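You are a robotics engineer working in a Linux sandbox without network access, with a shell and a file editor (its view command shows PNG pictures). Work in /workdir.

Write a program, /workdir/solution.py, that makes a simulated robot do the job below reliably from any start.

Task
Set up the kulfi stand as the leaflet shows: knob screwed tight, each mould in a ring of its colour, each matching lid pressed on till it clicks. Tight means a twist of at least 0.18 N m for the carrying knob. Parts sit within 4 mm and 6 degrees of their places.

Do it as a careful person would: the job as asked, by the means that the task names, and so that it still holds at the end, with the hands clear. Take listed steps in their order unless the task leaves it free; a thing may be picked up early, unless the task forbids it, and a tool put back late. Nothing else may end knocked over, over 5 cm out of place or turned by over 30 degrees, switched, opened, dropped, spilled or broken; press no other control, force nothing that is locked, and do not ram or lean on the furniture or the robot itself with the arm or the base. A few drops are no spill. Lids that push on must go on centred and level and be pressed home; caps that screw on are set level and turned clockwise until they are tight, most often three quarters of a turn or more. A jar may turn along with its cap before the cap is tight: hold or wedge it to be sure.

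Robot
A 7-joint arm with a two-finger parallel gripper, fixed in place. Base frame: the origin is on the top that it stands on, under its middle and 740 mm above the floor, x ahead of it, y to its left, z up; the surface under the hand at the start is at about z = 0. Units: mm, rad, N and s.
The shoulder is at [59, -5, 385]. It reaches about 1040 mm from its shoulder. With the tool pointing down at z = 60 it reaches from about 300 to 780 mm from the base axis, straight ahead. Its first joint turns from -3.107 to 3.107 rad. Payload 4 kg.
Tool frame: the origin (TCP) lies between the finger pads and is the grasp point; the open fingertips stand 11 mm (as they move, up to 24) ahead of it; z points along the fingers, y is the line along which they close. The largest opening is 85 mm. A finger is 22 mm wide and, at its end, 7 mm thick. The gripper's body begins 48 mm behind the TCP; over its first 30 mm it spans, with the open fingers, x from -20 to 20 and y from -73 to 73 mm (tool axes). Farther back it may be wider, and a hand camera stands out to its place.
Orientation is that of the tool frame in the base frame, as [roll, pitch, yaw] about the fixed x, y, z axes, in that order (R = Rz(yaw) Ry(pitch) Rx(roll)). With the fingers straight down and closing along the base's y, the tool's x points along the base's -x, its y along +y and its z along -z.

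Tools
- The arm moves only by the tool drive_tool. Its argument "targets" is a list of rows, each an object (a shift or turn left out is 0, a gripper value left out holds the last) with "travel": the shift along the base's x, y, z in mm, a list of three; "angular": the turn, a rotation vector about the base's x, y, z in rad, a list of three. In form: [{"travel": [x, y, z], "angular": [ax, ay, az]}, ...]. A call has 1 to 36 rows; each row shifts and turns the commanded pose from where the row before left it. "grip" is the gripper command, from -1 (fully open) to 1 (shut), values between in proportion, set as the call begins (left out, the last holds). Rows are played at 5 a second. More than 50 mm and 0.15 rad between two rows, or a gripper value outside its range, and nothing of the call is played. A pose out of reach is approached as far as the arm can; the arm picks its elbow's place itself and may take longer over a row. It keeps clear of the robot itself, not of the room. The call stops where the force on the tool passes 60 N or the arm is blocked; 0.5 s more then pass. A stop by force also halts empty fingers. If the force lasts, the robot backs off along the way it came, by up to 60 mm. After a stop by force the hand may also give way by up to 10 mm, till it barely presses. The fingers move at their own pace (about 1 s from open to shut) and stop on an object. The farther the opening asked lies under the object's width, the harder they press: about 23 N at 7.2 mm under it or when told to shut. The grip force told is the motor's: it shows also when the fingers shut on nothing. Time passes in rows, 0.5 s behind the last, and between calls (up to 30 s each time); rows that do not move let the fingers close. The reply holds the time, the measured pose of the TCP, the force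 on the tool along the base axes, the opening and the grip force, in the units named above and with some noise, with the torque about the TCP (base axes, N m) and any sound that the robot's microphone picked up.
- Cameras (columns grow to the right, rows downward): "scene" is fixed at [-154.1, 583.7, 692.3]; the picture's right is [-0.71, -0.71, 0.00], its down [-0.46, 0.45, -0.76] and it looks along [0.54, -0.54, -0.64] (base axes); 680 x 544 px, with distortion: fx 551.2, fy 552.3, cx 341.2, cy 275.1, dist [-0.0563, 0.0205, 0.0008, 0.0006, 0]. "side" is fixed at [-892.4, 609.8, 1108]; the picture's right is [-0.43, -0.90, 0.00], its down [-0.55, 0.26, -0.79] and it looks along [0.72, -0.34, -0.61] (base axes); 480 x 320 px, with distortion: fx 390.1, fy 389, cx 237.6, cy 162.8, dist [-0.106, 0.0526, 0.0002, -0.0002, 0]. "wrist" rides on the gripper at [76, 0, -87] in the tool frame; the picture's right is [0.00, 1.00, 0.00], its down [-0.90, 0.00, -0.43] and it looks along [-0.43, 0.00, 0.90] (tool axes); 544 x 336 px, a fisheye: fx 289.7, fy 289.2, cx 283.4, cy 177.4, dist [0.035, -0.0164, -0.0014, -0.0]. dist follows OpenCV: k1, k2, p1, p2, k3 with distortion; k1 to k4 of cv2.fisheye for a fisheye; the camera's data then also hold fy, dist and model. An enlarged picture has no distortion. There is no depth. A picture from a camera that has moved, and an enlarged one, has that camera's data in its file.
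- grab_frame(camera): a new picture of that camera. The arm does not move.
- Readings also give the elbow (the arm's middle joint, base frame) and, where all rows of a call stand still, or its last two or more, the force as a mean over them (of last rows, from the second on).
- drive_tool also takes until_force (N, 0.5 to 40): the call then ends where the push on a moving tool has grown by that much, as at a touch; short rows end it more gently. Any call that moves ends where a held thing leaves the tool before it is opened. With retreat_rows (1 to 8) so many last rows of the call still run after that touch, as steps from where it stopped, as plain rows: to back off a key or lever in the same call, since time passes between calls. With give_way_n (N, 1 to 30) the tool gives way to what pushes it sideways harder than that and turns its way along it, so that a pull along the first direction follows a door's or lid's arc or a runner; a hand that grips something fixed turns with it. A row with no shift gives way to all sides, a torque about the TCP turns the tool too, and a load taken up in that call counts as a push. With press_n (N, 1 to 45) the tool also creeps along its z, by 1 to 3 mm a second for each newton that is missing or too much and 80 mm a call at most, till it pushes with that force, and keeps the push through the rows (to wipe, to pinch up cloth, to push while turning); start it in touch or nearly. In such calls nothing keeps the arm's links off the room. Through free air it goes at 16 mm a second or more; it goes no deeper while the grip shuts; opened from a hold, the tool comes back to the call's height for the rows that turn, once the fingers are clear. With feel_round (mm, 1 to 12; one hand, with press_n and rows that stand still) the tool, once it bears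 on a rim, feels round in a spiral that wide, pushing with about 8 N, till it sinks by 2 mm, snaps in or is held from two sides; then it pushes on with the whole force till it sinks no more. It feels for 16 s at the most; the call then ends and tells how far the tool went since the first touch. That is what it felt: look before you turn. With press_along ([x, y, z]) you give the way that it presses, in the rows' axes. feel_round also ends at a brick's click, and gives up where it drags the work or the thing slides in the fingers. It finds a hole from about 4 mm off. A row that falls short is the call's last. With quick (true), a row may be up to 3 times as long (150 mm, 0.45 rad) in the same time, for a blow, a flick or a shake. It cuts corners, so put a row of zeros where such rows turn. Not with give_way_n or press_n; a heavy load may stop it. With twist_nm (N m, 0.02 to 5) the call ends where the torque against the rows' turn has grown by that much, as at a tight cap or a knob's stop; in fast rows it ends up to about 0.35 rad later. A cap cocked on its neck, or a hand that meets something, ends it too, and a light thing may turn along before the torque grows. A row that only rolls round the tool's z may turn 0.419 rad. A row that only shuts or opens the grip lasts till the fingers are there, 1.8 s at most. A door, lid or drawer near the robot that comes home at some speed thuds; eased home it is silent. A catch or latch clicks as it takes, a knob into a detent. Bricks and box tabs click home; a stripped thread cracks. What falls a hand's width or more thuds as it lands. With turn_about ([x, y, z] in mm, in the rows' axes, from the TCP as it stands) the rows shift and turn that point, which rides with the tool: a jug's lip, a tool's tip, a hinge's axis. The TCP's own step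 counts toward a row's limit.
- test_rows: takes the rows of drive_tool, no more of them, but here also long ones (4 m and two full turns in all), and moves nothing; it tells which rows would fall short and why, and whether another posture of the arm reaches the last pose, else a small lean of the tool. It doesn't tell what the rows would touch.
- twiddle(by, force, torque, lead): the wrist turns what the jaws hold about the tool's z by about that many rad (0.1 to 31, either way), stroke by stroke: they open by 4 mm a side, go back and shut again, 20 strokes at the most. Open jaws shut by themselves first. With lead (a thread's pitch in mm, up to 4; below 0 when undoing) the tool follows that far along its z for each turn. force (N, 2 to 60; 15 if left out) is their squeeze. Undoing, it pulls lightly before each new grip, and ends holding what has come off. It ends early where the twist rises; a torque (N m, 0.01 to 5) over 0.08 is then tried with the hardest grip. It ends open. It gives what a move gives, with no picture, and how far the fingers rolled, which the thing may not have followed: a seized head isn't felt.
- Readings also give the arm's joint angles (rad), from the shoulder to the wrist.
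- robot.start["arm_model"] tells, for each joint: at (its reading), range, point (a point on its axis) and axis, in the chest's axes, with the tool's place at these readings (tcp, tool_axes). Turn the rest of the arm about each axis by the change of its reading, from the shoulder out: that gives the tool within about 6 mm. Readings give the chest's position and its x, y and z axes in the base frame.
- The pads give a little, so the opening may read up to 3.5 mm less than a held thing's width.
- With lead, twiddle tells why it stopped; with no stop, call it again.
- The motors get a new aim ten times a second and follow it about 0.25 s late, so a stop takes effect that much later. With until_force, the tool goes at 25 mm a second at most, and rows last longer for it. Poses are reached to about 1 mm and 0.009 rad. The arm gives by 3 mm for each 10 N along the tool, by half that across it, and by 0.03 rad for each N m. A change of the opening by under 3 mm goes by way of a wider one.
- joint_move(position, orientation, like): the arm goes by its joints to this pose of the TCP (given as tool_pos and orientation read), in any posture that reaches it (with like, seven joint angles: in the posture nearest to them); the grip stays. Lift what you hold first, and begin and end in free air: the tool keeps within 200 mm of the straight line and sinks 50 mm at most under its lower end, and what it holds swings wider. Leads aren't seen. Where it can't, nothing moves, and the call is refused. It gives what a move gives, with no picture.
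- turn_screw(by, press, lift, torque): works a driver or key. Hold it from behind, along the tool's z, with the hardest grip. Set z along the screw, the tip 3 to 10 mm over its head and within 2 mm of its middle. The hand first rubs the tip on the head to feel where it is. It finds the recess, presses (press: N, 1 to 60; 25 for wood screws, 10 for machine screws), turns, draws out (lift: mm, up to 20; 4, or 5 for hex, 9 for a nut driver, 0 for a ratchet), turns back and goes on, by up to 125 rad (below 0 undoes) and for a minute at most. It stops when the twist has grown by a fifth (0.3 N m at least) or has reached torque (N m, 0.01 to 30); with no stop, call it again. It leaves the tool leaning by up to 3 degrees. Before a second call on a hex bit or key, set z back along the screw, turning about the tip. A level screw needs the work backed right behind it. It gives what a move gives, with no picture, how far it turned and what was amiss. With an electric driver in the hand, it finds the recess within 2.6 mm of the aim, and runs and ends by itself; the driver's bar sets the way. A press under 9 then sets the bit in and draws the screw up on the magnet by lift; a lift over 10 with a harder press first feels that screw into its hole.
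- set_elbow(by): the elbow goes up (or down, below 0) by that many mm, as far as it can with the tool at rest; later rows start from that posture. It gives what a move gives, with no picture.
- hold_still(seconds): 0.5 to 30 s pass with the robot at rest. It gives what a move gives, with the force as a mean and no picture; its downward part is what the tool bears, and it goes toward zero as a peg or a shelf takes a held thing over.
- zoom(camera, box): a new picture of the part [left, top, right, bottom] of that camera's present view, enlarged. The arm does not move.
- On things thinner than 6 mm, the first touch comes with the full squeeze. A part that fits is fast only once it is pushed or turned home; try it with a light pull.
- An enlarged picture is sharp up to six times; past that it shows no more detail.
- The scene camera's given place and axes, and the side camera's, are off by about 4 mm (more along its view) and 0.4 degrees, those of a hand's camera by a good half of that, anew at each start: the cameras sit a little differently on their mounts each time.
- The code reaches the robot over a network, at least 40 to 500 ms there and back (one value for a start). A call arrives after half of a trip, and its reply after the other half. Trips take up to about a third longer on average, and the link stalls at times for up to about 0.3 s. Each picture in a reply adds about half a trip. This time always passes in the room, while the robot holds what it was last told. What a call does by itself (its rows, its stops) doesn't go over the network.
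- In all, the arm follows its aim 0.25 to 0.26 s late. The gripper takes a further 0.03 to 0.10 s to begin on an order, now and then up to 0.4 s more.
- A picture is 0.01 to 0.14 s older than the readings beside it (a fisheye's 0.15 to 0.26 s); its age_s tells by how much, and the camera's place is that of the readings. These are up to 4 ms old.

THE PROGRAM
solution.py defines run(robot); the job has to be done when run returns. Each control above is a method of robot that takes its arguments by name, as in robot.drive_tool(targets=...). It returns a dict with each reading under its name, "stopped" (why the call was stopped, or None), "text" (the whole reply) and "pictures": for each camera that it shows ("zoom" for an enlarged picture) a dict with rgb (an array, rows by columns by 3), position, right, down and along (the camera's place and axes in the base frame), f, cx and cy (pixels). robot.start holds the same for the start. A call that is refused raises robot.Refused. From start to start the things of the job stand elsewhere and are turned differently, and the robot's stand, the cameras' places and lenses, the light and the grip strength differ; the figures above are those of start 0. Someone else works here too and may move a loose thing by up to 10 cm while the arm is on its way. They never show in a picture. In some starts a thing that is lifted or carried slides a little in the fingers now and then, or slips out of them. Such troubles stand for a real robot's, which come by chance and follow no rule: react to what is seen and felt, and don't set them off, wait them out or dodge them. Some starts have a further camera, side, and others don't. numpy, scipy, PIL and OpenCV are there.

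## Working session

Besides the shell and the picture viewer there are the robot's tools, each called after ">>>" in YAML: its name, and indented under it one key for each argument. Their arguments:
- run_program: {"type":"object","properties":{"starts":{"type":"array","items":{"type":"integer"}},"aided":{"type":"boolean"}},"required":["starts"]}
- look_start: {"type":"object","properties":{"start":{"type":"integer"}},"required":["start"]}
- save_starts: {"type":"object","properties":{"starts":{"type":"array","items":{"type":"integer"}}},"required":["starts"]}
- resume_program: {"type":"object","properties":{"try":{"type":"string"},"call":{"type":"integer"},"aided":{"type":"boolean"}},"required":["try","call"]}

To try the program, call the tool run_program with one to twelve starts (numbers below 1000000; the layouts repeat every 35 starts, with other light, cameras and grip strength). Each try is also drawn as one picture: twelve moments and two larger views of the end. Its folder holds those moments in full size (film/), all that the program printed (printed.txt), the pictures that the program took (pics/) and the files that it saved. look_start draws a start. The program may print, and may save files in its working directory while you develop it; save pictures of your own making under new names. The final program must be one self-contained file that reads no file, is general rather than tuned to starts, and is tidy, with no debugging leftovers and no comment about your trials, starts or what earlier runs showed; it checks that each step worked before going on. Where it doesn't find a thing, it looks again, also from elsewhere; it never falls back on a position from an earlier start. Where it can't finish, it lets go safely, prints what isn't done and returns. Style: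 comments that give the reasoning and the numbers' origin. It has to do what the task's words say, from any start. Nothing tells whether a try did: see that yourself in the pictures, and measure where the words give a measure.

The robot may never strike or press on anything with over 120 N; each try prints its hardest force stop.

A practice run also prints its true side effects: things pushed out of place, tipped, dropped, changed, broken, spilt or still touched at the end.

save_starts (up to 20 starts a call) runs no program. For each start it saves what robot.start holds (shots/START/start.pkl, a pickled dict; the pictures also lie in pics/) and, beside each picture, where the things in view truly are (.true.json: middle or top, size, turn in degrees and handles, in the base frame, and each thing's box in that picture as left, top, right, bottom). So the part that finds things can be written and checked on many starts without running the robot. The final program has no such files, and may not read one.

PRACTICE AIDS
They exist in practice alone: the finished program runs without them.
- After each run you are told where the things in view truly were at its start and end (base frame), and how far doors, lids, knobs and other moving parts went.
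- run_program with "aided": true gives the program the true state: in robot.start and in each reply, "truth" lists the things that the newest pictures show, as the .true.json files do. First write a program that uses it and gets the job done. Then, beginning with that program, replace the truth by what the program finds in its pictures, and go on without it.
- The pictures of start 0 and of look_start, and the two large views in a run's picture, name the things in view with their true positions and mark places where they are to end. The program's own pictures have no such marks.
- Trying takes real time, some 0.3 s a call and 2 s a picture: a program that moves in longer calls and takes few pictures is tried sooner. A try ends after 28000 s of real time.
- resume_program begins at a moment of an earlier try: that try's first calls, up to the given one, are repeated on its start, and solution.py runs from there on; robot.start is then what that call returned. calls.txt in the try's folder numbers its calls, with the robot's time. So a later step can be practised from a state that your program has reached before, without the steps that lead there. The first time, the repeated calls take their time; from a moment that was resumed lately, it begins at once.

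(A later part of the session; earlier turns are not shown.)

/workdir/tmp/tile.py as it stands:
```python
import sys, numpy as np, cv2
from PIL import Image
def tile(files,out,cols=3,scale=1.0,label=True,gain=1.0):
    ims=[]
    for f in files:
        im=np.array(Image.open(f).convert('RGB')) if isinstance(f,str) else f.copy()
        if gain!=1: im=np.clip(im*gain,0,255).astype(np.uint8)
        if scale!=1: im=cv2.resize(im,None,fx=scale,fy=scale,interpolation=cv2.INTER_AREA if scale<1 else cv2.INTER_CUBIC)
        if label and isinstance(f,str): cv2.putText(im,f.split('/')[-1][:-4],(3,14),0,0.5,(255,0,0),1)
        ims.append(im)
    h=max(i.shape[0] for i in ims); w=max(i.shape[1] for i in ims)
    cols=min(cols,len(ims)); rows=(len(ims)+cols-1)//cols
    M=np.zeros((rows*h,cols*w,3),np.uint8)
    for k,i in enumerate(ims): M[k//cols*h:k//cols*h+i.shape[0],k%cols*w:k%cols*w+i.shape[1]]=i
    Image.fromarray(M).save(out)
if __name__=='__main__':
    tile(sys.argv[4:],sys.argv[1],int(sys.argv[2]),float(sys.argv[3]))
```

```bash
cd /workdir; cat src/p40_find.py
```

```text
# ---------------------------------------------------------------- finding things

class Plan:
    """The pictures, thrown onto level planes over a rectangle of the table. What lies in a plane
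    keeps its true shape there and falls on the same spot from every picture."""

    def __init__(self, views, low, high, step):
        self.views, self.low, self.step = views, np.array(low, float), step
        x, y = np.meshgrid(*(np.arange(a, b, step) for a, b in zip(low, high)))
        self.points = np.stack([x, y, 0 * x], -1)

    def layers(self, z):
        """For each picture, its colours in the plane and how much they count."""
        points = raised(self.points, z)
        for view in self.views:
            pixels = view.project(points)
            seen = cv2.erode(view.sample(pixels, view.clear), np.ones((3, 3), np.uint8))
            yield view.sample(pixels), seen * ((view.eye[2] - z) / norm(points - view.eye)) ** 3

    def edges(self, z, faint=0.02):
        """Edge directions as complex numbers (doubled angle, length up to 1), and where they are known.
        A slope of 0.02 per mm is above the grain and below the weakest edge of a part."""
        total, weights = 0, 1e-3
        for image, weight in self.layers(z):
            dx, dy = (cv2.Sobel(image, -1, *order) / (8 * self.step) for order in ((1, 0), (0, 1)))
            total += weight * ((dx + 1j * dy) ** 2).sum(-1) / ((dx ** 2 + dy ** 2).sum(-1) + faint ** 2)
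            weights += weight
        return total / weights, weights > 0.02

    def peaks(self, score, least, apart):
        size = int(2 * apart / self.step) + 1
        found = np.argwhere((score > least) & (score == cv2.dilate(score, np.ones((size, size), np.uint8))))
        return sorted(map(tuple, found), key=lambda cell: -score[cell])

    def candidates(self, kind):
        """Where the edges that this kind shows from above are matched, best first."""
        points, tangents = np.concatenate(kind.face).transpose(1, 0, 2)
        edges, known = self.edges(points[0, 2])
        turns = np.arange(0, SIXTH, 0.08) if kind is RACK else [0.0]
        half, scores = int(kind.radius / self.step) + 2, []
        for turn in turns:
            cells = np.round((points @ rot(turn * UP).T)[:, 1::-1] / self.step).astype(int) + half
            kernel = np.zeros((2 * half + 1,) * 2, complex)
            np.add.at(kernel, tuple(cells.T), -np.exp(2j * (bearing(tangents) + turn)) / len(points))
            match = sum(cv2.filter2D(part(edges), -1, part(kernel)) for part in (np.real, np.imag))
            scores.append(match / np.maximum(cv2.filter2D(known * 1.0, -1, np.abs(kernel)), 0.7))
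        score, best = np.max(scores, 0), np.argmax(scores, 0)
        return [(score[cell], Thing(kind, self.points[cell], rot(turns[best[cell]] * UP).T))
                for cell in self.peaks(score, 0.25, min(kind.radius, 30))]

    def cells(self, points):
        return tuple(np.clip(np.round((points[..., k] - self.low[k]) / self.step).astype(int),
                             0, self.points.shape[1 - k] - 1) for k in (1, 0))

    def paper(self, z):
        """From 0 to 1: how much bluer than the wood and the walls. Unseen spots get 0.3."""
        total, weights = 0.003, 0.01
        for image, weight in self.layers(z):
            blue = image[..., 2] - image[..., 0]
            if (weight > 0.05).any():
                total += weight * np.clip((blue - np.quantile(blue[weight > 0.05], 0.3)) / 0.3, 0, 1)
                weights += weight
        return total / weights


def tint(views, thing, points, others):
    """Brightness, red over green and blue over green at these points of a thing (in logs), against
    the wood round it, which takes out the light and the camera's cast."""
    wood = thing.at * [1, 1, 0] + np.concatenate([circle(0, thing.kind.radius + d)[:, 0] for d in (20, 35)])
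    found = []
    for view in views:
        own, round_it = view.sees(points, others), view.sees(wood, [thing, *others])
        if own.mean() > 0.3 and round_it.sum() > 10:
            found.append(np.median(view.sample(view.project(points[own])), 0)
                         - np.median(view.sample(view.project(wood[round_it])), 0))
    red, green, blue = np.median(found, 0) if found else np.zeros(3)
    return (red + green + blue) * 2 / 3, red - green, blue - green


def colour_name(bright, red, blue):
    """By the hue. Against wood, pink lies at about 40 degrees, yellow at -80, green at -140, and
    black and white, which are only less brown, at 120."""
    hue, strength = np.degrees(np.arctan2(blue, red)), np.hypot(red, blue)
    if 80 < hue < 165:
        return "" if strength < 0.08 else "black" if bright < -0.25 else "white"
    return "" if strength < 0.2 else "pink" if -20 < hue <= 80 else "yellow" if -110 < hue <= -20 else "green"


def recognise(views, thing, others):
    """The thing as fitted to the nearest pictures, if its edges and colour bear it out."""
    kind, top = thing.kind, thing.world(thing.kind.face[0][:, 0])
    views = sorted((view for view in views if view.sees(top, others).mean() > 0.5),
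                   key=lambda view: norm(view.eye - thing.at))[:3]
    thing, share = fit_standing(views, thing, (4, 2.5, 1.5, 1.2), others)
    if share < 0.3:
        return None
    if kind is RACK:
        return thing if {colour_name(*t) for t in ring_tints(views, thing, others)} >= set(COLOURS) else None
    # The top's colour is read inside its rim; there a mould is dark, and a lid is not.
    patch = circle(kind.height, 10 if kind is SPACER else 0.55 * kind.radius)[:, 0]
    bright, *hue = tint(views, thing, thing.world(patch), others)
    thing.colour = colour_name(bright, *hue)
    log('     recognise', thing, thing.at, '%.2f' % share, np.r_[bright, hue], len(views))  # dev
    return thing if thing.colour in kind.colours and (kind is not MOULD or bright < -0.4) else None


def ring_tints(views, rack, others):
    return np.array([tint(views, rack, rack.world(circle(6, 22, middle)[:, 0]), others) for middle in RINGS])


def ring_colours(views, rack, others):
    """Opposite rings are alike. Of the three pairs, pink has the most red and blue, green the least red."""
    _, red, blue = ring_tints(views, rack, others).reshape(2, 3, 3).mean(0).T
    pink, green = np.argmax(red + blue), np.argmin(red)
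    if pink == green or np.ptp(red) < 0.2:
        raise Trouble("the rings' colours are not to be made out")
    return ["pink" if k % 3 == pink else "green" if k % 3 == green else "yellow" for k in range(6)]


def find_parts(plan, kinds, present):
    """The parts that stand upright in a plan, apart from the things `present`, clearest first."""
    candidates = [(score + (kind is RACK), thing) for kind in kinds
                  for score, thing in plan.candidates(kind)[:kind.count + 8]]
    found = []
    for score, thing in sorted(candidates, key=lambda candidate: -candidate[0]):
        others = present + found
        if score > 0.42 and all(other.distance(thing.at + 4 * UP) > 0.6 * min(thing.kind.radius, 25) for other in others):
            found += filter(None, [recognise(plan.views, thing, others)])
    return found


class Leaflet:
    """An A3 card that leans back by 30 degrees, with a prop reaching 200 mm behind its foot."""
    HALF, HEIGHT, LEAN, PROP = 210, 258, np.tan(np.radians(30)), 205

    def __init__(self, plan):
        """Every spot on the border of a papery patch is tried as the middle of the foot."""
        heights = (0, 60, 120, 180)
        paper = [plan.paper(z) for z in heights]
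        slope = np.stack(np.gradient(cv2.GaussianBlur(paper[0], (0, 0), 10 / plan.step))[::-1], -1)
        border = norm(slope) / plan.step > 0.008
        feet = plan.points[border][:, None, None]
        backs = bearing(slope[border])[:, None, None] + np.radians(np.arange(-9, 9.1, 1.5))[:, None]
        inner, ends = np.linspace(-1, 1, 9) * (self.HALF - 8), np.array([-1, 1]) * (self.HALF + 8)

        def mean(layer, across, back):
            points = feet + level(backs + np.pi / 2) * across[:, None] + level(backs) * back
            return layer[plan.cells(points)].mean(-1)

        score = mean(paper[0], inner, 5) - mean(paper[0], inner, -7)
        for z, layer in zip(heights, paper):
            score += (mean(layer, inner, z * self.LEAN + 5) - mean(layer, ends, z * self.LEAN + 5)) / 2
        best = np.unravel_index(score.argmax(), score.shape)
        self.score, self.at, self.axes = score[best], feet[best[0], 0, 0], rot(backs[best][0] * UP).T

    def corners(self):
        return self.at + np.array([(back, side * self.HALF, z) for side in (-1, 1)
                                   for back, z in ((0, 0), (self.HEIGHT * self.LEAN, self.HEIGHT),
                                                   (self.PROP, 0))]) @ self.axes

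    def distance(self, points):
        back, across, z = np.moveaxis((points - self.at) @ self.axes.T, -1, 0)
        front = (z * self.LEAN - back) / np.hypot(1, self.LEAN)
        return np.max([front, back - self.PROP, np.abs(across) - self.HALF, z - self.HEIGHT], 0)

    def mask(self, view):
        """Blanks it out of a picture, for its drawings look like parts."""
        corners = self.corners()
        points = np.linspace(corners[:, None], corners[None], 12).reshape(-1, 3)
        points = points[(points - view.eye) @ view.axes[2] > 10]
        if len(points):
            cv2.fillConvexPoly(view.clear, cv2.convexHull(view.project(points).astype(np.int32)), 0)


def find_walls(plan, leaflet, things):
    """Walls have the table's colour, but a dark band shows where they meet it. They run about
    square to the leaflet, beyond it and all the things. Returns rows of (normal, distance)."""
    total, weights, disc = 0, 1e-3, np.ones((int(40 / plan.step) | 1,) * 2, np.uint8)
    wooden = cv2.dilate(plan.paper(0), disc) < 0.5
    for image, weight in plan.layers(0):
        weight = weight * cv2.erode((weight > 0).astype(np.uint8), disc) * wooden
        # The band is a fifth darker than what is beside it; the grain is much fainter.
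        total += weight * np.clip(cv2.morphologyEx(image.mean(-1), cv2.MORPH_BLACKHAT, disc) / 0.08, 0, 1)
        weights += weight
    points, dark = plan.points[weights > 0.02], (total / weights)[weights > 0.02]
    inside = np.array([*leaflet.corners()[[0, 1, 3, 4]], *(thing.at for thing in things)])
    sizes = np.array([0] * 4 + [thing.kind.radius for thing in things])

    def band(angle):
        """How dark the darkest line with this normal is, and where it begins."""
        normal, along = level(angle), level(angle + np.pi / 2)
        beside = np.abs(points @ along - inside.mean(0) @ along) < 550
        bins = np.maximum(points[beside] @ normal / plan.step, 0).astype(int)
        share = np.bincount(bins, dark[beside], 999) / (np.bincount(bins, None, 999) + 60 / plan.step)
        least = max((inside @ normal + sizes).max() + 5, 400)    # the robot itself needs 400
        share[:int(least / plan.step)] = 0
        # Where no band shows, the hand still stays near the things.
        return share.max(), np.argmax(share > 0.75 * share.max()) * plan.step if share.max() > 0.35 else least + 120

    sides = bearing(leaflet.axes[0]) + np.pi / 2 * np.arange(-1, 2)
    askew = max(np.radians(np.arange(-12, 12.1, 0.5)), key=lambda a: sum(band(side + a)[0] ** 4 for side in sides))
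    return [(level(side + askew), band(side + askew)[1]) for side in sides]
```

```bash
cd /workdir; cat src/p50_bench.py
```

```text
# ---------------------------------------------------------------- the bench, and ways through it

def block(*ranges):
    return np.stack(np.meshgrid(*(np.linspace(low, high, 3) for low, high in ranges)), -1).reshape(-1, 3)


# The hand behind its fingers, in the tool frame, as measured in the scene camera's pictures:
# palm, body and wrist, the plug at the back, the camera, and the housing above the camera.
BODY = np.concatenate([block((-20, 20), (-38, 38), (-85, -48)),
                       *(circle(z, 40 if z > -200 else 48)[::6, 0] for z in range(-85, -341, -30)),
                       block((-56, -35), (-18, 18), (-115, -75)), block((62, 99), (-18, 18), (-114, -77)),
                       block((35, 79), (-46, 46), (-170, -120))])
HEADINGS = np.radians(np.arange(-150, 151, 7.5))    # tried from the bearing of the arm
TILTS = (0, 0.12, -0.12, 0.24, -0.24, 0.36, -0.36, 0.48, -0.48, 0.6, -0.6, 0.72)


def hand_points(opening, held=None):
    """Points on the surface of the hand and of what it holds, in the tool frame."""
    corners = finger(opening)
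    loops = np.concatenate([corners, (corners + np.roll(corners, 1, 1)) / 2], 1)
    points = np.linspace(loops[:-1], loops[1:], 3, endpoint=False).reshape(-1, 3)
    load = [held.world(held.edges(CAMERA)[0][::3])] if held else []
    return np.concatenate([points, points * [1, -1, 1], BODY, *load])


def robot_distance(points):
    """From the robot's own base plate, foot, column and mast, as measured in the pictures."""
    plate = norm(np.maximum(np.abs(points - [10, 32, 68]) - [110, 183, 13], 0))
    posts = [np.maximum(norm(points[..., :2] - middle) - radius, points[..., 2] - top)
             for middle, radius, top in (((0, 0), 135, 55), ((60, 0), 60, 450), ((-40, 160), 40, 900))]
    return np.min([plate, *posts], 0)


def in_hand(thing, tcp, axes):
    """A thing in the frame of the tool that shuts on it, which centres it between the fingers."""
    thing = replace(thing, at=(thing.at - tcp) @ axes.T, axes=thing.axes @ axes.T)
    return thing.moved(-thing.world(UP * thing.kind.grip_z) * [0, 1, 0])


def with_tilt(headings, tilt):
    return np.stack([0 * headings] * 3 + [headings, 0 * headings + tilt], -1)


def grips(thing, tilt):
    """Poses that hold a thing with this tilt, on all headings that close square to its axis."""
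    kind, ahead = thing.kind, bearing(thing.at - SHOULDER)
    headings = HEADINGS if abs(thing.axes[2, 2]) > 0.95 else wrap(bearing(thing.axes[2]) - ahead + np.array([0, np.pi]))
    poses = with_tilt(ahead + headings, tilt)
    tip = thing.world(UP * kind.grip_z) + kind.depth * tool_axes(poses)[:, 2]
    # The fingertips' lower corners stay 2.5 mm over the table, or over the rack's spokes.
    tip[:, 2] = np.maximum(tip[:, 2], (9 if kind is RACK else 2.5) + 11 * abs(np.sin(tilt)))
    poses[:, :3] = tip - fingertip(kind.width) * tool_axes(poses)[:, 2]
    return poses


def placings(held, goal, headings=None):
    """Poses that bring the held thing, upright, to the goal; the rack fits at every sixth of a turn."""
    axis, ahead = held.axes[2], bearing(goal.at - SHOULDER)
    tilt = np.arctan2(axis[0], -axis[2])
    headings = ahead + HEADINGS if headings is None else np.array(headings)
    if held.kind is RACK:
        turned = bearing(held.axes[0] @ tool_axes(np.array([0, 0, 0, 0, tilt])))
        headings = np.unique((headings + wrap(goal.turn - turned - headings, SIXTH)).round(5))
    poses = with_tilt(headings, tilt)
    poses[:, :3] = goal.at - held.at @ tool_axes(poses)
    return poses


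class Bench:
    """What is known of the table: the room, the stand with the parts fitted to it, the loose parts."""

    def __init__(self, leaflet, stand):
        self.leaflet, self.walls = leaflet, []
        self.built, self.loose = [stand], []
        self.failed = []    # poses from which a step went wrong
        self.random = np.random.default_rng(0)

    @property
    def stand(self):
        return self.built[0]

    def things(self, without=None):
        return [thing for thing in self.built + self.loose if thing is not without]

    def room_distance(self, points):
        """From the leaflet and the walls, less the 5 mm by which their places may be off."""
        return np.min([self.leaflet.distance(points), *(far - points @ normal for normal, far in self.walls)], 0) - 5

    def clearance(self, poses, points, without=None):
        """For each pose, the least gap round these tool points and the forearm."""
        world = poses[:, None, :3] + points @ tool_axes(poses)
        gaps = np.minimum(self.room_distance(world), robot_distance(world) - 5)
        gaps = np.minimum(gaps, np.where(world[..., 2] < 1.5, 0, np.inf))
        for thing in self.things(without):
            near = (np.abs(world - thing.middle) < max(thing.kind.radius, thing.kind.height / 2) + 30).all(-1)
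            gaps[near] = np.minimum(gaps[near], thing.distance(world[near]))
        forearm = np.linspace(*posture(poses)[:2], 6, axis=1)
        return np.minimum(gaps.min(1), self.room_distance(forearm).min(1) - 50)

    def best(self, poses, opening, heading, without=None):
        """The best of these poses to come down to from above, with its merit (-inf if none will do):
        room round the hand counts most, then room in the joints, then little tilt and little turning."""
        slack = np.minimum(posture(poses)[2], posture(raised(poses, 100))[2])
        poses, slack = poses[slack > 0], slack[slack > 0]
        if not len(poses):
            return -np.inf, None
        gap = np.min([self.clearance(raised(poses, z), hand_points(opening), without) for z in (0, 25, 70)], 0)
        merit = np.where(gap > 1, 8 * np.log(np.clip(gap, 1, 16)), -np.inf) + 15 * np.minimum(slack, 0.35) \
            - 10 * np.abs(poses[:, 4]) - 0.7 * np.abs(poses[:, 3] - heading)
        for pose in self.failed:
            merit -= 12 * np.exp(-norm((poses - pose) / [60, 60, 60, 0.5, 0.2]) ** 2)
        return merit.max(), poses[merit.argmax()]

    def is_clear(self, path, points, tight):
        """Whether the legs are in reach and keep 14 mm of room; near the two ends, `tight` will do."""
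        poses = np.concatenate([np.linspace(a, b, int(norm((b - a) * [1, 1, 1, 110, 250]) / 18) + 2)
                                for a, b in zip(path, path[1:])])
        slack = posture(poses)[2]
        if slack.min() < min(0, slack[0] - 0.02):
            return False
        aside = norm((poses[:, None] - poses[[0, -1]]) * [1, 1, 0, 110, 250])
        return (self.clearance(poses, points) >= np.minimum((tight + aside / 6).min(1), 14)).all()

    def route(self, start, goal, points):
        """The shortest clear way: straight, or up, across by way of a point drawn at random, and down."""
        over = np.array([self.clearance(raised(np.array([start, goal]), z), points) for z in range(0, 121, 8)])
        tight = np.maximum(over.min(0) - 1.5, np.minimum(over[0] - 1.5, 1))
        paths = [[start, goal]]
        for k in range(300):
            height = max(start[2], goal[2]) + min(k // 3 * 12, self.random.uniform(0, 220))
            ends = [raised(pose, height - pose[2]) for pose in (start, goal)]
            via = ends[0] + (ends[1] - ends[0]) * np.repeat(self.random.uniform([0.2, 0], [0.8, 1]), [3, 2])
            via[:2] += self.random.normal(0, 80, 2)
            paths.append([start, ends[0], *([via] if k % 3 else []), ends[1], goal])
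        paths.sort(key=lambda path: norm(np.diff(path, axis=0) * [1, 1, 1, 200, 200]).sum() + 30 * len(path))
        for path in paths:
            if self.is_clear(path, points, tight):
                return [pose for before, pose in zip(path, path[1:]) if norm(pose - before) > 1e-6]
        raise Trouble("there is no clear way")
```

```bash
cd /workdir; cat src/p60_job.py
```

```text
# ---------------------------------------------------------------- the job

class Job:
    def __init__(self, robot):
        self.robot, self.arm = robot, Arm(robot)
        self.bench, self.mount = None, np.zeros(6)
        self.held = None        # the thing in the hand, in the tool frame
        self.ring_colours = []
        self.table = []         # spots known to be table

    # ---- looking

    def picture(self, things=()):
        """A picture of the hand's camera; enlarged to just hold these things, if any are given."""
        arm = self.arm
        if things:
            position, axes = arm.tcp + CAMERA @ arm.axes, CAMERA_AXES @ arm.axes
            lens = View(dict(self.robot.start["pictures"]["wrist"], position=position,
                             right=axes[0], down=axes[1], along=axes[2]))
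            pixels = lens.project(np.concatenate([t.world(t.edges(position)[0]) for t in things]))
            low, high = np.clip([pixels.min(0) - 22, pixels.max(0) + 22], 0, lens.size).astype(int)
            picture = self.robot.zoom(camera="wrist", box=[*low.tolist(), *high.tolist()])["pictures"]["zoom"]
        else:
            picture = self.robot.grab_frame(camera="wrist")["pictures"]["wrist"]
        view = View(picture, self.mount, (arm.tcp, arm.axes, arm.state["opening"]))
        view.rgb = picture["rgb"]  # dev
        if self.bench:
            self.bench.leaflet.mask(view)
        return view

    def sweep(self, spin, offsets):
        """Pictures along an arc round the robot, about the spot at which the fixed camera is aimed.
        With the camera to the side, its wide angle spans the arm's reach. The arc is no farther
        out than the hand starts, and higher than the leaflet."""
        scene = self.robot.start["pictures"]["scene"]
        aim = scene["position"] - scene["along"] * scene["position"][2] / scene["along"][2]
        views = []
        for angle in bearing(aim - SHOULDER) + np.array(offsets):
            start = self.arm.pose
            angles = np.linspace(bearing(start[:3] - SHOULDER), angle, 2 + int(abs(angle - bearing(start[:3] - SHOULDER)) / 0.5))
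            arc = np.linspace(start, [0, 0, 330, angle + spin, 0], len(angles))
            arc[:, :2], arc[:, 2] = (SHOULDER + 390 * level(angles))[:, :2], 330
            if self.bench:
                self.travel(arc[-1])
            else:
                self.rise(300)
                self.arm.follow(arc[1:])
                self.arm.raise_elbow()
            views.append(self.picture())
        return views

    def survey(self):
        """Finds the room and every part. Two sweeps, with the camera on either side of the hand."""
        self.arm.unwind()
        pose = self.arm.pose
        spin = np.copysign(np.pi / 2, pose[3] - bearing(pose[:3] - SHOULDER))
        offsets = np.linspace(-0.8, 0.8, 5) * np.sign(-spin)
        views = self.sweep(spin, offsets) + self.sweep(-spin, offsets[:0:-1] + 0.2 * np.sign(spin))
        room = Plan(views, (-400, -1000), (1200, 1000), 4)
        leaflet = Leaflet(room)
        for view in views:
            leaflet.mask(view)
        stands = room.candidates(STAND)
        if not stands:
            raise Trouble("the stand was not found")
        self.bench = Bench(leaflet, stands[0][1])
        self.locate_stand(views, lost=True)
        log('leaflet', leaflet.at, np.degrees(bearing(leaflet.axes[0])), leaflet.score, 'stand', self.bench.stand.at)  # dev
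        views += self.calibrate()
        for again in range(3):
            for view in views:
                view.remount(self.mount)
            found = find_parts(Plan(views, (-200, -800), (1050, 800), 2), PARTS, self.bench.built)
            self.bench.loose = [thing for kind in PARTS for colour in kind.colours for thing in
                                [t for t in found if t.kind is kind and t.colour == colour][:kind.count // len(kind.colours)]]
            self.bench.walls = find_walls(room, leaflet, self.bench.things())
            log('found', len(found), len(self.bench.loose), [(np.degrees(bearing(n)).round(), d) for n, d in self.bench.walls]); report(self)  # dev
            if len(self.bench.loose) == sum(kind.count for kind in PARTS):
                self.table = [thing.at for thing in self.bench.loose]
                return
            views = views[-3:] + self.sweep((-1) ** again * 2.2, np.linspace(-0.9, 0.9, 7))
        raise Trouble("not all the parts were found")

    def calibrate(self):
        """The camera sits a few mm off on its mount. Seen from three sides the stand must come out
        at one spot, which gives the error. Returns wide pictures from those three poses."""
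        for _ in range(3):
            wide, close, spots = [], [], []
            side = np.sign(self.arm.pose[3] - bearing(self.arm.tcp - SHOULDER))
            for spin, z in ((1.9 * side, 190), (0, 150), (-1.9 * side, 170)):
                ahead = bearing(self.bench.stand.at - SHOULDER)
                pose = np.r_[self.bench.stand.at + z * UP, ahead + spin, 0]
                while posture(pose)[2] < 0.15 and norm(pose[:2] - SHOULDER[:2]) < 500:
                    pose[:3] += 5 * level(ahead)
                self.travel(pose)
                wide.append(self.picture())
                self.locate_stand(wide[-1:])
                close.append(self.picture([self.bench.stand]))
                spots.append(self.bench.stand.at)
            stand = replace(self.bench.stand, at=np.mean(spots, 0))

            def build(v):
                return [stand.moved([v[0], v[1], 0], v[2] * UP)]
            values, share = fit(close, build, [8, 8, 0.1, 3, 3, 3, 0.005, 0.005, 0.005],
                                (20, 10, 6, 3, 1.5, 1, 0.7), remount=True)
            log('calibrate', values[:6], values[6:] * 1000, share)  # dev
            if share > 0.7:    # less, and it was moved between the pictures
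                self.mount, self.bench.built = values[3:], build(values)
                self.locate_stand(close)
                return wide
        raise Trouble("the camera could not be calibrated")

    def load(self):
        """What the hand holds, in the base frame, as a list."""
        held, arm = self.held, self.arm
        return [replace(held, at=arm.tcp + held.at @ arm.axes, axes=held.axes @ arm.axes)] if held else []

    def fit_stand(self, views, shift=np.zeros(3), turn=0, reaches=(6, 3, 1.5, 1)):
        """Fits the stand with all that is on it. Returns the share of edges matched and the things."""
        built = self.bench.built

        def build(v):
            return [t.moved(shift + [v[0], v[1], 0], (turn + v[2]) * UP, built[0].at) for t in built]
        values, share = fit(views, build, [8, 8, 0.1], reaches, self.bench.loose + self.load())
        return share, build(values)

    def locate_stand(self, views, lost=False):
        """Finds the stand where it was, or else wherever someone has put it."""
        # A seat has edges 2 mm apart, so the fit can catch a wrong one, 0.03 rad round the stand.
        share, built = max((self.fit_stand(views, turn=turn) for turn in (0, -0.03, 0.03)), key=lambda f: f[0])
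        if lost or share < 0.5:
            at = self.bench.stand.at
            spots = [at] + [t.at for _, t in Plan(views, at[:2] - 240, at[:2] + 240, 2).candidates(STAND)[:2]]
            views = sorted(views, key=lambda view: norm(view.eye - at))[:3]
            spots = [self.fit_stand(views, spot - at, 0, (6, 3))[1][0].at for spot in spots]
            share, built = max((self.fit_stand(views, spot - at, turn, (2, 1))
                                for spot in spots for turn in np.arange(-10, 10) * SIXTH / 20), key=lambda f: f[0])
        log('   stand', built[0].at, '%.1f %.2f' % (np.degrees(built[0].turn), share), 'truth', truth(self, built[0]))  # dev
        if share < 0.4:
            raise Trouble("the stand is not to be seen")
        self.bench.built = built

    def notice(self):
        """Looks round under the hand and brings the loose parts there up to date. Returns those seen."""
        view, bench = self.picture(), self.bench
        middle = self.arm.tcp[:2]
        stand_edge = bench.stand.world(STAND.face[0][:, 0])
        if view.sees(stand_edge).mean() > 0.7 and norm(middle - bench.stand.at[:2]) < 220:
            self.locate_stand([view])
        kinds = [kind for kind in PARTS if any(thing.kind is kind for thing in bench.loose)]
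        found = find_parts(Plan([view], middle - 230, middle + 230, 1.5), kinds, bench.built + self.load())
        pairs = [(norm(new.at - old.at), new, old) for new in found for old in bench.loose
                 if (new.kind, new.colour) == (old.kind, old.colour)]
        seen = []
        for distance, new, old in sorted(pairs, key=lambda pair: pair[0]):
            whole = view.sees(new.world(new.edges(view.eye)[0])).mean() > 0.8
            if distance < (130 if whole else 5) and new in found and old not in seen:
                log('   seen', new, new.at, 'shift %.1f' % distance, 'err', truth(self, new))  # dev
                old.at, old.axes = new.at, new.axes
                found.remove(new)
                seen.append(old)
        return seen

    def measure_held(self, view):
        """Fits how the part sits in the fingers, which may have let it slide or swing."""
        arm, (thing,) = self.arm, self.load()
        pivot = thing.world(UP * thing.kind.grip_z)

        def attempt(slid, swung):
            # One picture shows distance poorly, so the height is held to the value tried.
            def build(v):
                return [thing.moved(v[:3] - slid * UP, (v[3:] + [0, swung, 0]) @ arm.axes, pivot)]
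            values, share = fit([view], build, [2, 2, 0.15 + 0.7 * (slid != 0), 0.015, 0.08, 0.08], (3, 1.5, 1, 0.7))
            return share - 0.1 * (slid != 0) - 0.1 * abs(swung), build(values)[0]

        share, found = attempt(0, 0)
        if share < 0.7:
            share, found = max((attempt(slid, swung) for slid in (0, 3, 6, 9, 13, -4) for swung in (0, -0.15, 0.15, -0.35, 0.35)),
                               key=lambda f: f[0])
        log('   held', found, 'moved', (found.at - thing.at) @ arm.axes.T, 'axis', found.axes[2] @ arm.axes.T - self.held.axes[2], '%.2f' % share, 'err', truth(self, found))  # dev
        if share < 0.35:
            raise Trouble(f"the {thing} is not to be made out in the hand")
        self.held = replace(found, at=(found.at - arm.tcp) @ arm.axes.T, axes=found.axes @ arm.axes.T)

    def measure_fitted(self, view, part, rise=2.5):
        """Fits a part on the stand, free to lean and to stand proud. Returns the share and the part."""
        def build(v):
            return [part.moved(v[:3], [v[3], v[4], 0])]
        play = 0.04 if part.kind is MOULD else 0.015    # a mould can rock in its ring
        others = [thing for thing in self.bench.things(part) if thing.kind is not RACK]
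        values, share = fit([view], build, [0.8, 0.8, rise, play, play], (3, 2, 1.5, 1, 0.7), others + self.load())
        log('   fitted', part, values[:3], values[3:], '%.2f' % share, 'err', truth(self, build(values)[0]))  # dev
        return share, build(values)[0]

    # ---- moving

    def travel(self, goal):
        arm = self.arm
        points = hand_points(arm.state["opening"], self.held)
        arm.follow(self.bench.route(arm.pose, goal, points))
        arm.raise_elbow()

    def rise(self, z):
        """Straight up until the TCP is at least this high."""
        pose = self.arm.pose
        if pose[2] < z - 1:
            self.arm.follow([raised(pose, z - pose[2])])

    # ---- picking up

    def places(self, part):
        """Where the part may go on the stand."""
        stand, kind, built = self.bench.stand, part.kind, self.bench.built
        if kind is MOULD:
            spots = [stand.world(ring) for ring, colour in zip(RINGS, self.ring_colours) if colour == part.colour]
        elif kind is LID:
            spots = [t.world(UP * 80) for t in built if t.kind is MOULD and t.colour == part.colour]
        else:
            spots = [stand.at]
        return [Thing(kind, raised(spot, kind.seat - spot[2]), stand.axes, part.colour) for spot in spots
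                if not any(t.kind is kind and norm((t.at - spot)[:2]) < 20 for t in built)]

    def best_place(self, held, heading):
        """The merit, the pose and the goal of the best way to put a held part on the stand."""
        options = [(-np.inf, None, None)]
        for goal in self.places(held):
            poses = placings(held, goal)
            # The knob is turned about its own axis, which must be about the tool's.
            if held.kind is not KNOB or abs(poses[0, 4]) < 0.15:
                options.append((*self.bench.best(poses, held.kind.width + RELEASE, heading), goal))
        return max(options, key=lambda option: option[0])

    def best_grip(self, part):
        """The best grip on a loose part. One that does not also serve for putting it on the stand
        comes second: the part then has to be set down and gripped anew."""
        best = (-np.inf, None)
        for tilt in TILTS:
            if best[0] > 22 - 10 * abs(tilt):
                break
            merit, pose = self.bench.best(grips(part, tilt), part.kind.width + APPROACH, self.arm.pose[3], part)
            if merit > best[0]:
                placed = self.best_place(in_hand(part, pose[:3], tool_axes(pose)), pose[3])[0]
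                best = max(best, (merit + np.clip(placed - 18, -22, 0), pose), key=lambda option: option[0])
        return best

    def pick(self, part):
        """Looks at the part from just above, where it must still be, and then takes it."""
        arm, bench, kind = self.arm, self.bench, part.kind
        arm.grip(kind.width + APPROACH)
        for _ in range(4):
            merit, pose = self.best_grip(part)
            log('pick', part, part.at, 'merit %.1f' % merit, pose)  # dev
            if merit == -np.inf:
                raise Trouble(f"there is no room to grip the {part}")
            bench.failed.append(pose)
            self.travel(raised(pose, max(HOVER - pose[2], 55)))
            before = part.at
            if part not in self.notice():
                raise Lost(part)
            bench.failed.pop()
            pose[:3] += part.at - before
            if norm(part.at - before) < 10 and bench.best(pose[None], arm.asked, 0, part)[0] > -np.inf:
                break
        else:
            raise Trouble(f"the {part} does not stay put")
        bench.failed.append(pose)
        # Down to where the fingertips are just over it, then on by touch.
        above = raised(pose, max(part.middle[2] * 2 + 8 + fingertip(arm.asked) - pose[2], 15))
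        arm.follow([above])
        arm.settle(above, within=1.2)
        if arm.shift(pose[:3] - arm.tcp, until_force=6):
            raise Trouble(f"the fingers touched something beside the {part}")
        arm.grip(0)
        if abs(arm.state["opening"] + 1 - kind.width) > 4:
            arm.grip(kind.width + APPROACH)
            raise Trouble(f"the {part} is not between the fingers")
        bench.failed.pop()
        bench.loose.remove(part)
        self.held = in_hand(part, arm.tcp, arm.axes)
        self.lift()

    def lift(self):
        """Lifts the held part off the table, and draws it out if the robot's base plate overhangs it."""
        start = raised(self.arm.pose, 18)
        points = hand_points(self.arm.state["opening"], self.held)
        path = [start]
        for distance in range(0, 101, 10):
            ends = start + np.pad(distance * level(np.arange(16) * np.pi / 8), ((0, 0), (0, 2)))
            gaps = np.min([self.bench.clearance(raised(ends, z), points) for z in range(0, 81, 20)], 0)
            overhung = robot_distance(raised(ends, 45)[:, None, :3] + points @ tool_axes(start)).min(1) < 12
            if not overhung.all():
                path += [ends[np.where(overhung, -99, gaps).argmax()]] * (distance > 0)
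                break
        self.arm.follow(path)

    # ---- putting in

    def sight(self):
        """Brings the held part over its place and measures both. Returns the pose that seats it, and the goal."""
        arm, bench, kind = self.arm, self.bench, self.held.kind
        for _ in range(4):
            merit, pose, goal = self.best_place(self.held, arm.pose[3])
            log('place', goal, goal and goal.at, 'merit %.1f' % merit, pose)  # dev
            if merit == -np.inf:
                return None, None
            # Clear of the post and the moulds; a lid is held aside, over the knob, to show the rim.
            aside = np.r_[-25 * level(pose[3]), 0, 0]
            self.travel(raised(pose + aside, 146 - kind.seat) if kind is LID else raised(pose, 104 - kind.seat))
            view = self.picture(self.load() + bench.built)
            self.measure_held(view)
            share, built = self.fit_stand([view])
            log('   stand', built[0].at, '%.1f %.2f' % (np.degrees(built[0].turn), share), 'truth', truth(self, built[0]))  # dev
            if share < 0.55:
                self.locate_stand([self.picture()])
            else:
                bench.built = built
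            for mould in bench.built:
                if kind is LID and mould.kind is MOULD and norm((mould.at - goal.at)[:2]) < 10:
                    share, found = self.measure_fitted(view, mould, 0.1)
                    if share > 0.35:
                        mould.at, mould.axes = found.at, found.axes
            now = min(self.places(self.held), key=lambda place: norm(place.at - goal.at))
            poses = placings(self.held, now, [pose[3]])
            if norm((poses[0] - pose) * [1, 1, 0, 50, 100]) < 15 and bench.best(poses, kind.width + RELEASE, 0)[0] > -np.inf:
                return poses[0], now
        raise Trouble("the stand does not stay put")

    def insert(self, pose, goal):
        """Lowers the held part into its place by touch. Returns how far its underside is from there."""
        arm, kind = self.arm, goal.kind
        above = raised(pose, kind.entry + 3 - kind.seat)
        arm.follow([raised(pose, arm.tcp[2] - pose[2]), above])
        arm.settle(above, self.held.at)
        arm.sounds = ""
        arm.shift((pose[2] - 2 - arm.tcp[2]) * UP, until_force=4)
        self.check_hold()
        if arm.tcp[2] - pose[2] > 3:    # it bears on a rim; the lids have under 1 mm of play
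            log('   feel at %.1f' % (arm.tcp[2] - pose[2]))  # dev
            arm.drive(np.zeros((3, 6)), press_n=10, feel_round=4, press_along=[0, 0, -1])
        if kind is LID and "snap" not in arm.sounds and arm.tcp[2] - pose[2] < 5:
            arm.shift(-8 * UP, until_force=15)
        self.check_hold()
        log('   inserted %.1f' % (self.load()[0].at[2] - kind.seat), arm.sounds)  # dev
        return self.load()[0].at[2] - kind.seat

    def check_hold(self):
        if self.held and self.arm.state["opening"] < self.held.kind.width / 2:
            raise Trouble(f"the {self.held} slipped out of the fingers")

    def let_go(self):
        (part,), self.held = self.load(), None
        self.arm.grip(part.kind.width + RELEASE)
        return part

    def put_in(self):
        """Puts the held part on the stand. False if that cannot be done with this grip."""
        arm, bench, kind = self.arm, self.bench, self.held.kind
        for _ in range(3):
            pose, goal = self.sight()
            if goal is None:
                return False
            if self.insert(pose, goal) < 3:
                break
            self.rise(pose[2] + kind.entry + 10 - kind.seat)
        else:
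            bench.failed.append(pose)
            return False
        clicked = "snap" in arm.sounds
        if kind is KNOB:
            self.screw_down(goal)
            goal = goal.moved(-7 * UP)
        else:
            goal.axes = rot(SIXTH * np.round((self.let_go().turn - goal.turn) / SIXTH) * UP).T @ goal.axes
        bench.built.append(goal)
        self.rise(max(goal.at[2] + kind.height, 87) + 75)
        view = self.picture(bench.built)
        self.locate_stand([view])
        share, found = self.measure_fitted(view, bench.built[-1])
        log('   done', goal, 'clicked', clicked, 'truth', truth(self, found, True))  # dev
        if kind is RACK:
            self.ring_colours = ring_colours([view], replace(bench.built[-1], axes=bench.stand.axes), bench.loose)
            log('   rings', self.ring_colours)  # dev
        if kind is MOULD:
            bench.built[-1] = self.measure_fitted(view, bench.built[-1], 0.1)[1]
        return True

    def screw_down(self, knob):
        """Turns the knob, which is held on its thread, clockwise until it is tight."""
        arm, turned = self.arm, 0.0
        ahead = bearing(knob.at - SHOULDER)
        while turned < 9 * 2 * np.pi:
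            # The thread takes about six turns; the last are slow, so that the stop comes in time.
            pace = 0.3 if turned < 4.5 * 2 * np.pi else 0.1
            start = arm.pose
            count = int((start[3] - ahead + 1.8) / pace)
            if count > 0:
                stopped = arm.drive([[0, 0, -PITCH * pace / (2 * np.pi), 0, 0, -pace]] * min(count, 36), twist_nm=0.12,
                                    turn_about=(self.load()[0].world(UP * KNOB.grip_z) - arm.tcp).tolist())
                self.check_hold()
                turned += start[3] - arm.pose[3]
                log('   turned %.2f' % (turned / 2 / np.pi), truth(self, knob, True))  # dev
                if stopped and self.tighten():
                    self.let_go()
                    return
            part = self.let_go()
            part = replace(knob, at=np.r_[part.world(UP * KNOB.grip_z)[:2], part.at[2]])
            pose = grips(part, 0)[0]
            pose[3] = ahead + 1.8
            arm.follow([np.r_[pose[:3], arm.pose[3], 0]])
            arm.roll(pose[3] - arm.pose[3])
            arm.raise_elbow()
            arm.settle(pose, within=1)
            arm.grip(0)
            self.held = in_hand(part, arm.tcp, arm.axes)
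        raise Trouble("the knob does not get tight")

    def tighten(self):
        """Turns on in small steps until the wrist feels the torque asked for, with a margin."""
        arm, felt = self.arm, []
        for step in range(14):
            felt.append(arm.state["wrist_torque"][2])
            if step and min(felt[-2:]) > TIGHT:
                log('   tight', felt)  # dev
                return True
            # A light press helps the table to hold the loose stand.
            arm.drive([[0, 0, -0.4 * (arm.state["force"][2] < 5), 0, 0, -0.04]])
        log('   not tight', felt)  # dev
        return False

    def set_down(self):
        """Stands the held part on the most open spot between the stand and where the parts were."""
        arm, bench, held = self.arm, self.bench, self.held
        spots = np.linspace(bench.stand.at, self.table, 12)[3:].reshape(-1, 3)
        spots = np.concatenate([spots, (spots + np.roll(spots, 1, 0)) / 2])
        room = np.min([bench.room_distance(spots + 20 * UP) - 30, robot_distance(spots + 60 * UP) - 30,
                       *(t.distance(spots + 5 * UP) for t in bench.things())], 0) - held.kind.radius
        comfort = np.minimum(room, 60) - 0.3 * np.maximum(np.abs(norm((spots - SHOULDER)[:, :2]) - 490) - 130, 0) \
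            - 0.03 * norm(spots - arm.tcp)
        for spot in spots[np.argsort(-comfort)[:30:3]]:
            merit, pose = bench.best(placings(held, Thing(held.kind, spot)), held.kind.width + RELEASE, arm.pose[3])
            if merit > -np.inf:
                break
        else:
            raise Trouble(f"there is no room to set the {held} down")
        log('set down', held, spot, merit, pose)  # dev
        self.travel(raised(pose, 95))
        self.measure_held(self.picture(self.load()))
        pose = placings(self.held, Thing(held.kind, spot), [pose[3]])[0]
        arm.follow([raised(pose, 12)])
        arm.shift(-17 * UP, until_force=3)
        part = self.let_go()
        part = Thing(part.kind, part.at * [1, 1, 0], rot(part.turn * UP).T, part.colour)
        bench.loose.append(part)
        self.rise(HOVER)

    def fit_next(self, kind):
        """Takes the nearest part of a kind that can be gripped and puts it on the stand."""
        parts = sorted((t for t in self.bench.loose if t.kind is kind), key=lambda t: norm(t.at - self.bench.stand.at))
        self.pick(next((part for part in parts if self.best_grip(part)[0] > 8), parts[0]))
        if not self.put_in():
            self.set_down()


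class Lost(Trouble):
    pass


APPROACH, RELEASE, HOVER, PITCH, TIGHT = 18, 8, 125, 1.25, 0.24


def run(robot):
    robot = Spy(robot)  # dev
    job = Job(robot)
    job.survey()
    for kind in PARTS:
        for _ in range(kind.count + 3):
            if any(thing.kind is kind for thing in job.bench.loose):
                try:
                    job.fit_next(kind)
                except Trouble as trouble:
                    print('TROUBLE', robot.n, kind.name, trouble, job.arm.tcp); log('TROUBLE', trouble)
                    if job.held and job.arm.state["opening"] < 10:
                        job.held = None
                        job.arm.grip(60); job.rise(220); job.picture(); robot.hold_still(seconds=1)
                        print([(t['name'], t['centre'], t['tilt']) for t in robot.truth if t['tilt'] > 5 or norm(t['centre'][:2] - job.arm.tcp[:2]) < 60])
                        if kind.count == 1:
                            return
                    else:
                        raise
    job.rise(280)
```

```bash
cd /workdir; cat build.sh; cat tmp/spy.py tmp/lib.py tmp/rec.py tmp/lg.sh; ls runs runs/020_start13 runs/020_start13/pics | head -80; ls tmp | head -100
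```

```text
#!/bin/bash
# build.sh dev|final
cd /workdir
if [ "$1" = final ]; then cat src/p*.py | grep -v '  # dev$' > solution.py; else cat src/p*.py tmp/spy.py > solution.py; fi
python3 -m py_compile solution.py && wc -l solution.py

# ======== dev only
import pickle as _pickle
np.set_printoptions(precision=2, suppress=True, linewidth=200)
_LOG = open('log.txt', 'w')
def log(*a): print(*a, file=_LOG, flush=True)
_SKIP = ('stopped','text','time','tool_pos','orientation','force','wrist_torque','opening','finger_force','joint angles','elbow',"joints allow a turn about the tool's z of",'chest position','chest axes','truth','pictures','arm_model','mean force')
class Spy:
    def __init__(s, robot):
        s.robot, s.start, s.Refused, s.n = robot, robot.start, robot.Refused, 0
        s.out = open('calls.pkl', 'wb'); s.truth = robot.start.get('truth'); s.keep('start', {}, robot.start)
    def keep(s, name, kw, r):
        q = dict(r); q['pictures'] = {c: {k: v for k, v in p.items() if k != 'rgb'} for c, p in (r.get('pictures') or {}).items()}
        _pickle.dump((name, kw, q), s.out); s.out.flush()
    def __getattr__(s, name):
        def call(**kw):
            r = getattr(s.robot, name)(**kw); s.n += 1; s.keep(name, kw, r)
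            if r.get('truth'): s.truth = r['truth']
            o = {k: v for k, v in kw.items() if k != 'targets'}
            if 'targets' in kw: o['n'] = len(kw['targets']); o['d'] = np.round(np.sum([t['travel'] for t in kw['targets']], 0), 1).tolist()
            if 'tool_pos' in r and name not in ('zoom', 'grab_frame'):
                log(f'#{s.n}', name, o, 't', r['time'], r['tool_pos'], 'F', r['force'], 'Mz', r['wrist_torque'][2], 'w', r['opening'], 'q', np.round(r['joint angles'], 1), r['stopped'] or '', {k: v for k, v in r.items() if k not in _SKIP and k not in str(r['stopped'])} or '')
            else: log(f'#{s.n}', name, o, r['text'][:200] if name == 'test_rows' else '')
            return r
        return call

_NAME={'kulfi stand':'stand','spacer tube':'spacer','ring rack':'rack','carrying knob':'knob','kulfi mould':'mould','mould lid':'lid'}
def truth(job, thing, full=False):
    T=[t for t in (job.robot.truth or []) if _NAME.get(t['name'])==thing.kind.name]
    if not T: return None
    t=min(T,key=lambda t:norm(t['centre']-thing.middle)); e=np.round(thing.middle-t['centre'],1).tolist()
    if thing.kind.name in('stand','rack'): e.append(round(float(np.degrees(wrap(thing.turn-np.radians(t['yaw']),SIXTH))),1))
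    return (e,{k:v for k,v in t.items() if k not in('name','size','box')}) if full else e
def report(job):
    job.robot.truth=job.robot.start.get('truth'); log('   errors',[(str(t),truth(job,t) and truth(job,t)[:2]) for t in job.bench.things()])
import sys,glob,pickle,time; sys.path.insert(0,'/workdir/tmp')
from rec import calls,pic
from tile import tile
def log(*a): pass
for _f in sorted(glob.glob('/workdir/src/p*.py')): exec(compile(open(_f).read(),_f,'exec'))
np.set_printoptions(precision=2,suppress=True,linewidth=190)
NAME={'kulfi stand':STAND,'spacer tube':SPACER,'ring rack':RACK,'carrying knob':KNOB,'kulfi mould':MOULD,'mould lid':LID}
def views(d,kinds=('wrist',),mount=np.zeros(6)):
    C=calls(d); out=[]; st=C[0][2]
    for i,(n,k,r) in enumerate(C):
        if 'tool_pos' in r: st=r
        if i and r['pictures'] and k.get('camera')=='wrist' and list(r['pictures'])[0] in kinds:
            p=pic(r); v=View(p,mount,(np.array(st['tool_pos']),Rotation.from_euler('xyz',st['orientation']).as_matrix().T,st['opening'])); v.rgb=p['rgb']; v.n=i; v.truth=r.get('truth'); out.append(v)
    return out,C[0][2].get('truth')
def draw(v,things,scale=1,others=()):
    im=cv2.resize(np.clip(v.rgb*(150/np.percentile(v.rgb,70)),0,255).astype(np.uint8),None,fx=scale,fy=scale,interpolation=cv2.INTER_CUBIC)
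    for t in things:
        P=t.world(t.edges(v.eye)[0]); 
        for u in v.project(P[v.sees(P,[*things,*others])]): cv2.circle(im,tuple(int(x) for x in np.round(((u+.5)*scale-.5)*16)),12,(0,255,255),-1,cv2.LINE_AA,4)
    return im
import pickle, glob, json, numpy as np
from PIL import Image
def calls(d):
    """recorded calls with pictures restored"""
    d=d if d.startswith('/') else '/workdir/runs/'+d
    f=open(d+'/calls.pkl','rb'); out=[]
    while True:
        try: out.append(pickle.load(f))
        except Exception: break
    files=sorted(glob.glob(d+'/pics/*.png')); start={x.split('_')[-1][:-4]:x for x in files if '/000_' in x}; rest=[x for x in files if '/000_' not in x]
    for i,(name,kw,r) in enumerate(out):
        for c,p in r['pictures'].items():
            x=start[c] if i==0 else rest.pop(0)
            p['file']=x
    return out
def pic(r,c=None):
    p=dict(r['pictures'][c] if c else list(r['pictures'].values())[0]); p['rgb']=np.array(Image.open(p['file']).convert('RGB')); return p
#!/bin/bash
# lg.sh run from to [width]: compact log between call numbers
awk -v a=$2 -v b=$3 '/^#[0-9]+ /{n=substr($1,2)+0} n>=a&&n<=b' /workdir/runs/$1/log.txt | grep -v recognise | sed -e 's/drive_tool //' -e "s/{'camera': 'wrist'.*//" -e "s/'turn_about': \[[^]]*\], //" -e "s/\('grip': -\?[01]\.[0-9][0-9]\)[0-9]*/\1/" -e "s/'d': \[0.0, 0.0, 0.0\]//" -e "s/'//g" -e "s/ q \[[^]]*\]//" -e "s/; the commanded pose is now the measured one//" | cut -c1-${4:-200}
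runs:
003_start0
004_start14
005_start14
006_start14
007_start14
008_start14
009_start14
010_start14
011_start10
011_start22
011_start8
012_start10
012_start13
012_start14
012_start22
012_start23
012_start34
013_start10
013_start12
013_start13
013_start16
013_start2
013_start22
013_start32
013_start34
014_start14
015_start14
016_start14
017_start14
017_start16
017_start2
017_start8
018_start2
019_start2
020_start0
020_start10
020_start13
020_start16
020_start22
020_start3
020_start32
020_start8

runs/020_start13:
calls.pkl
calls.txt
film
film.png
log.txt
pics
printed.txt
solution.py

runs/020_start13/pics:
000_scene.json
000_scene.png
000_side.json
000_side.png
000_wrist.json
000_wrist.png
002_wrist.json
002_wrist.png
005_wrist.json
005_wrist.png
007_wrist.json
007_wrist.png
009_wrist.json
009_wrist.png
012_wrist.json
012_wrist.png
015_wrist.json
015_wrist.png
017_wrist.json
017_wrist.png
019_wrist.json
019_wrist.png
022_wrist.json
022_wrist.png
025_wrist.json
a.png
b.png
devlib.py
exp.py
geo.py
hand.py
lg.sh
lib.py
m0.png
m1.png
m2.png
meas.py
mont.py
mount14.npy
rec.py
rows.pkl
sh.py
sl.sh
spy.py
t1.py
t10.py
t2.py
t3.py
t4.py
t5.py
t6.py
t7.py
t8.py
t9.py
tile.py
```

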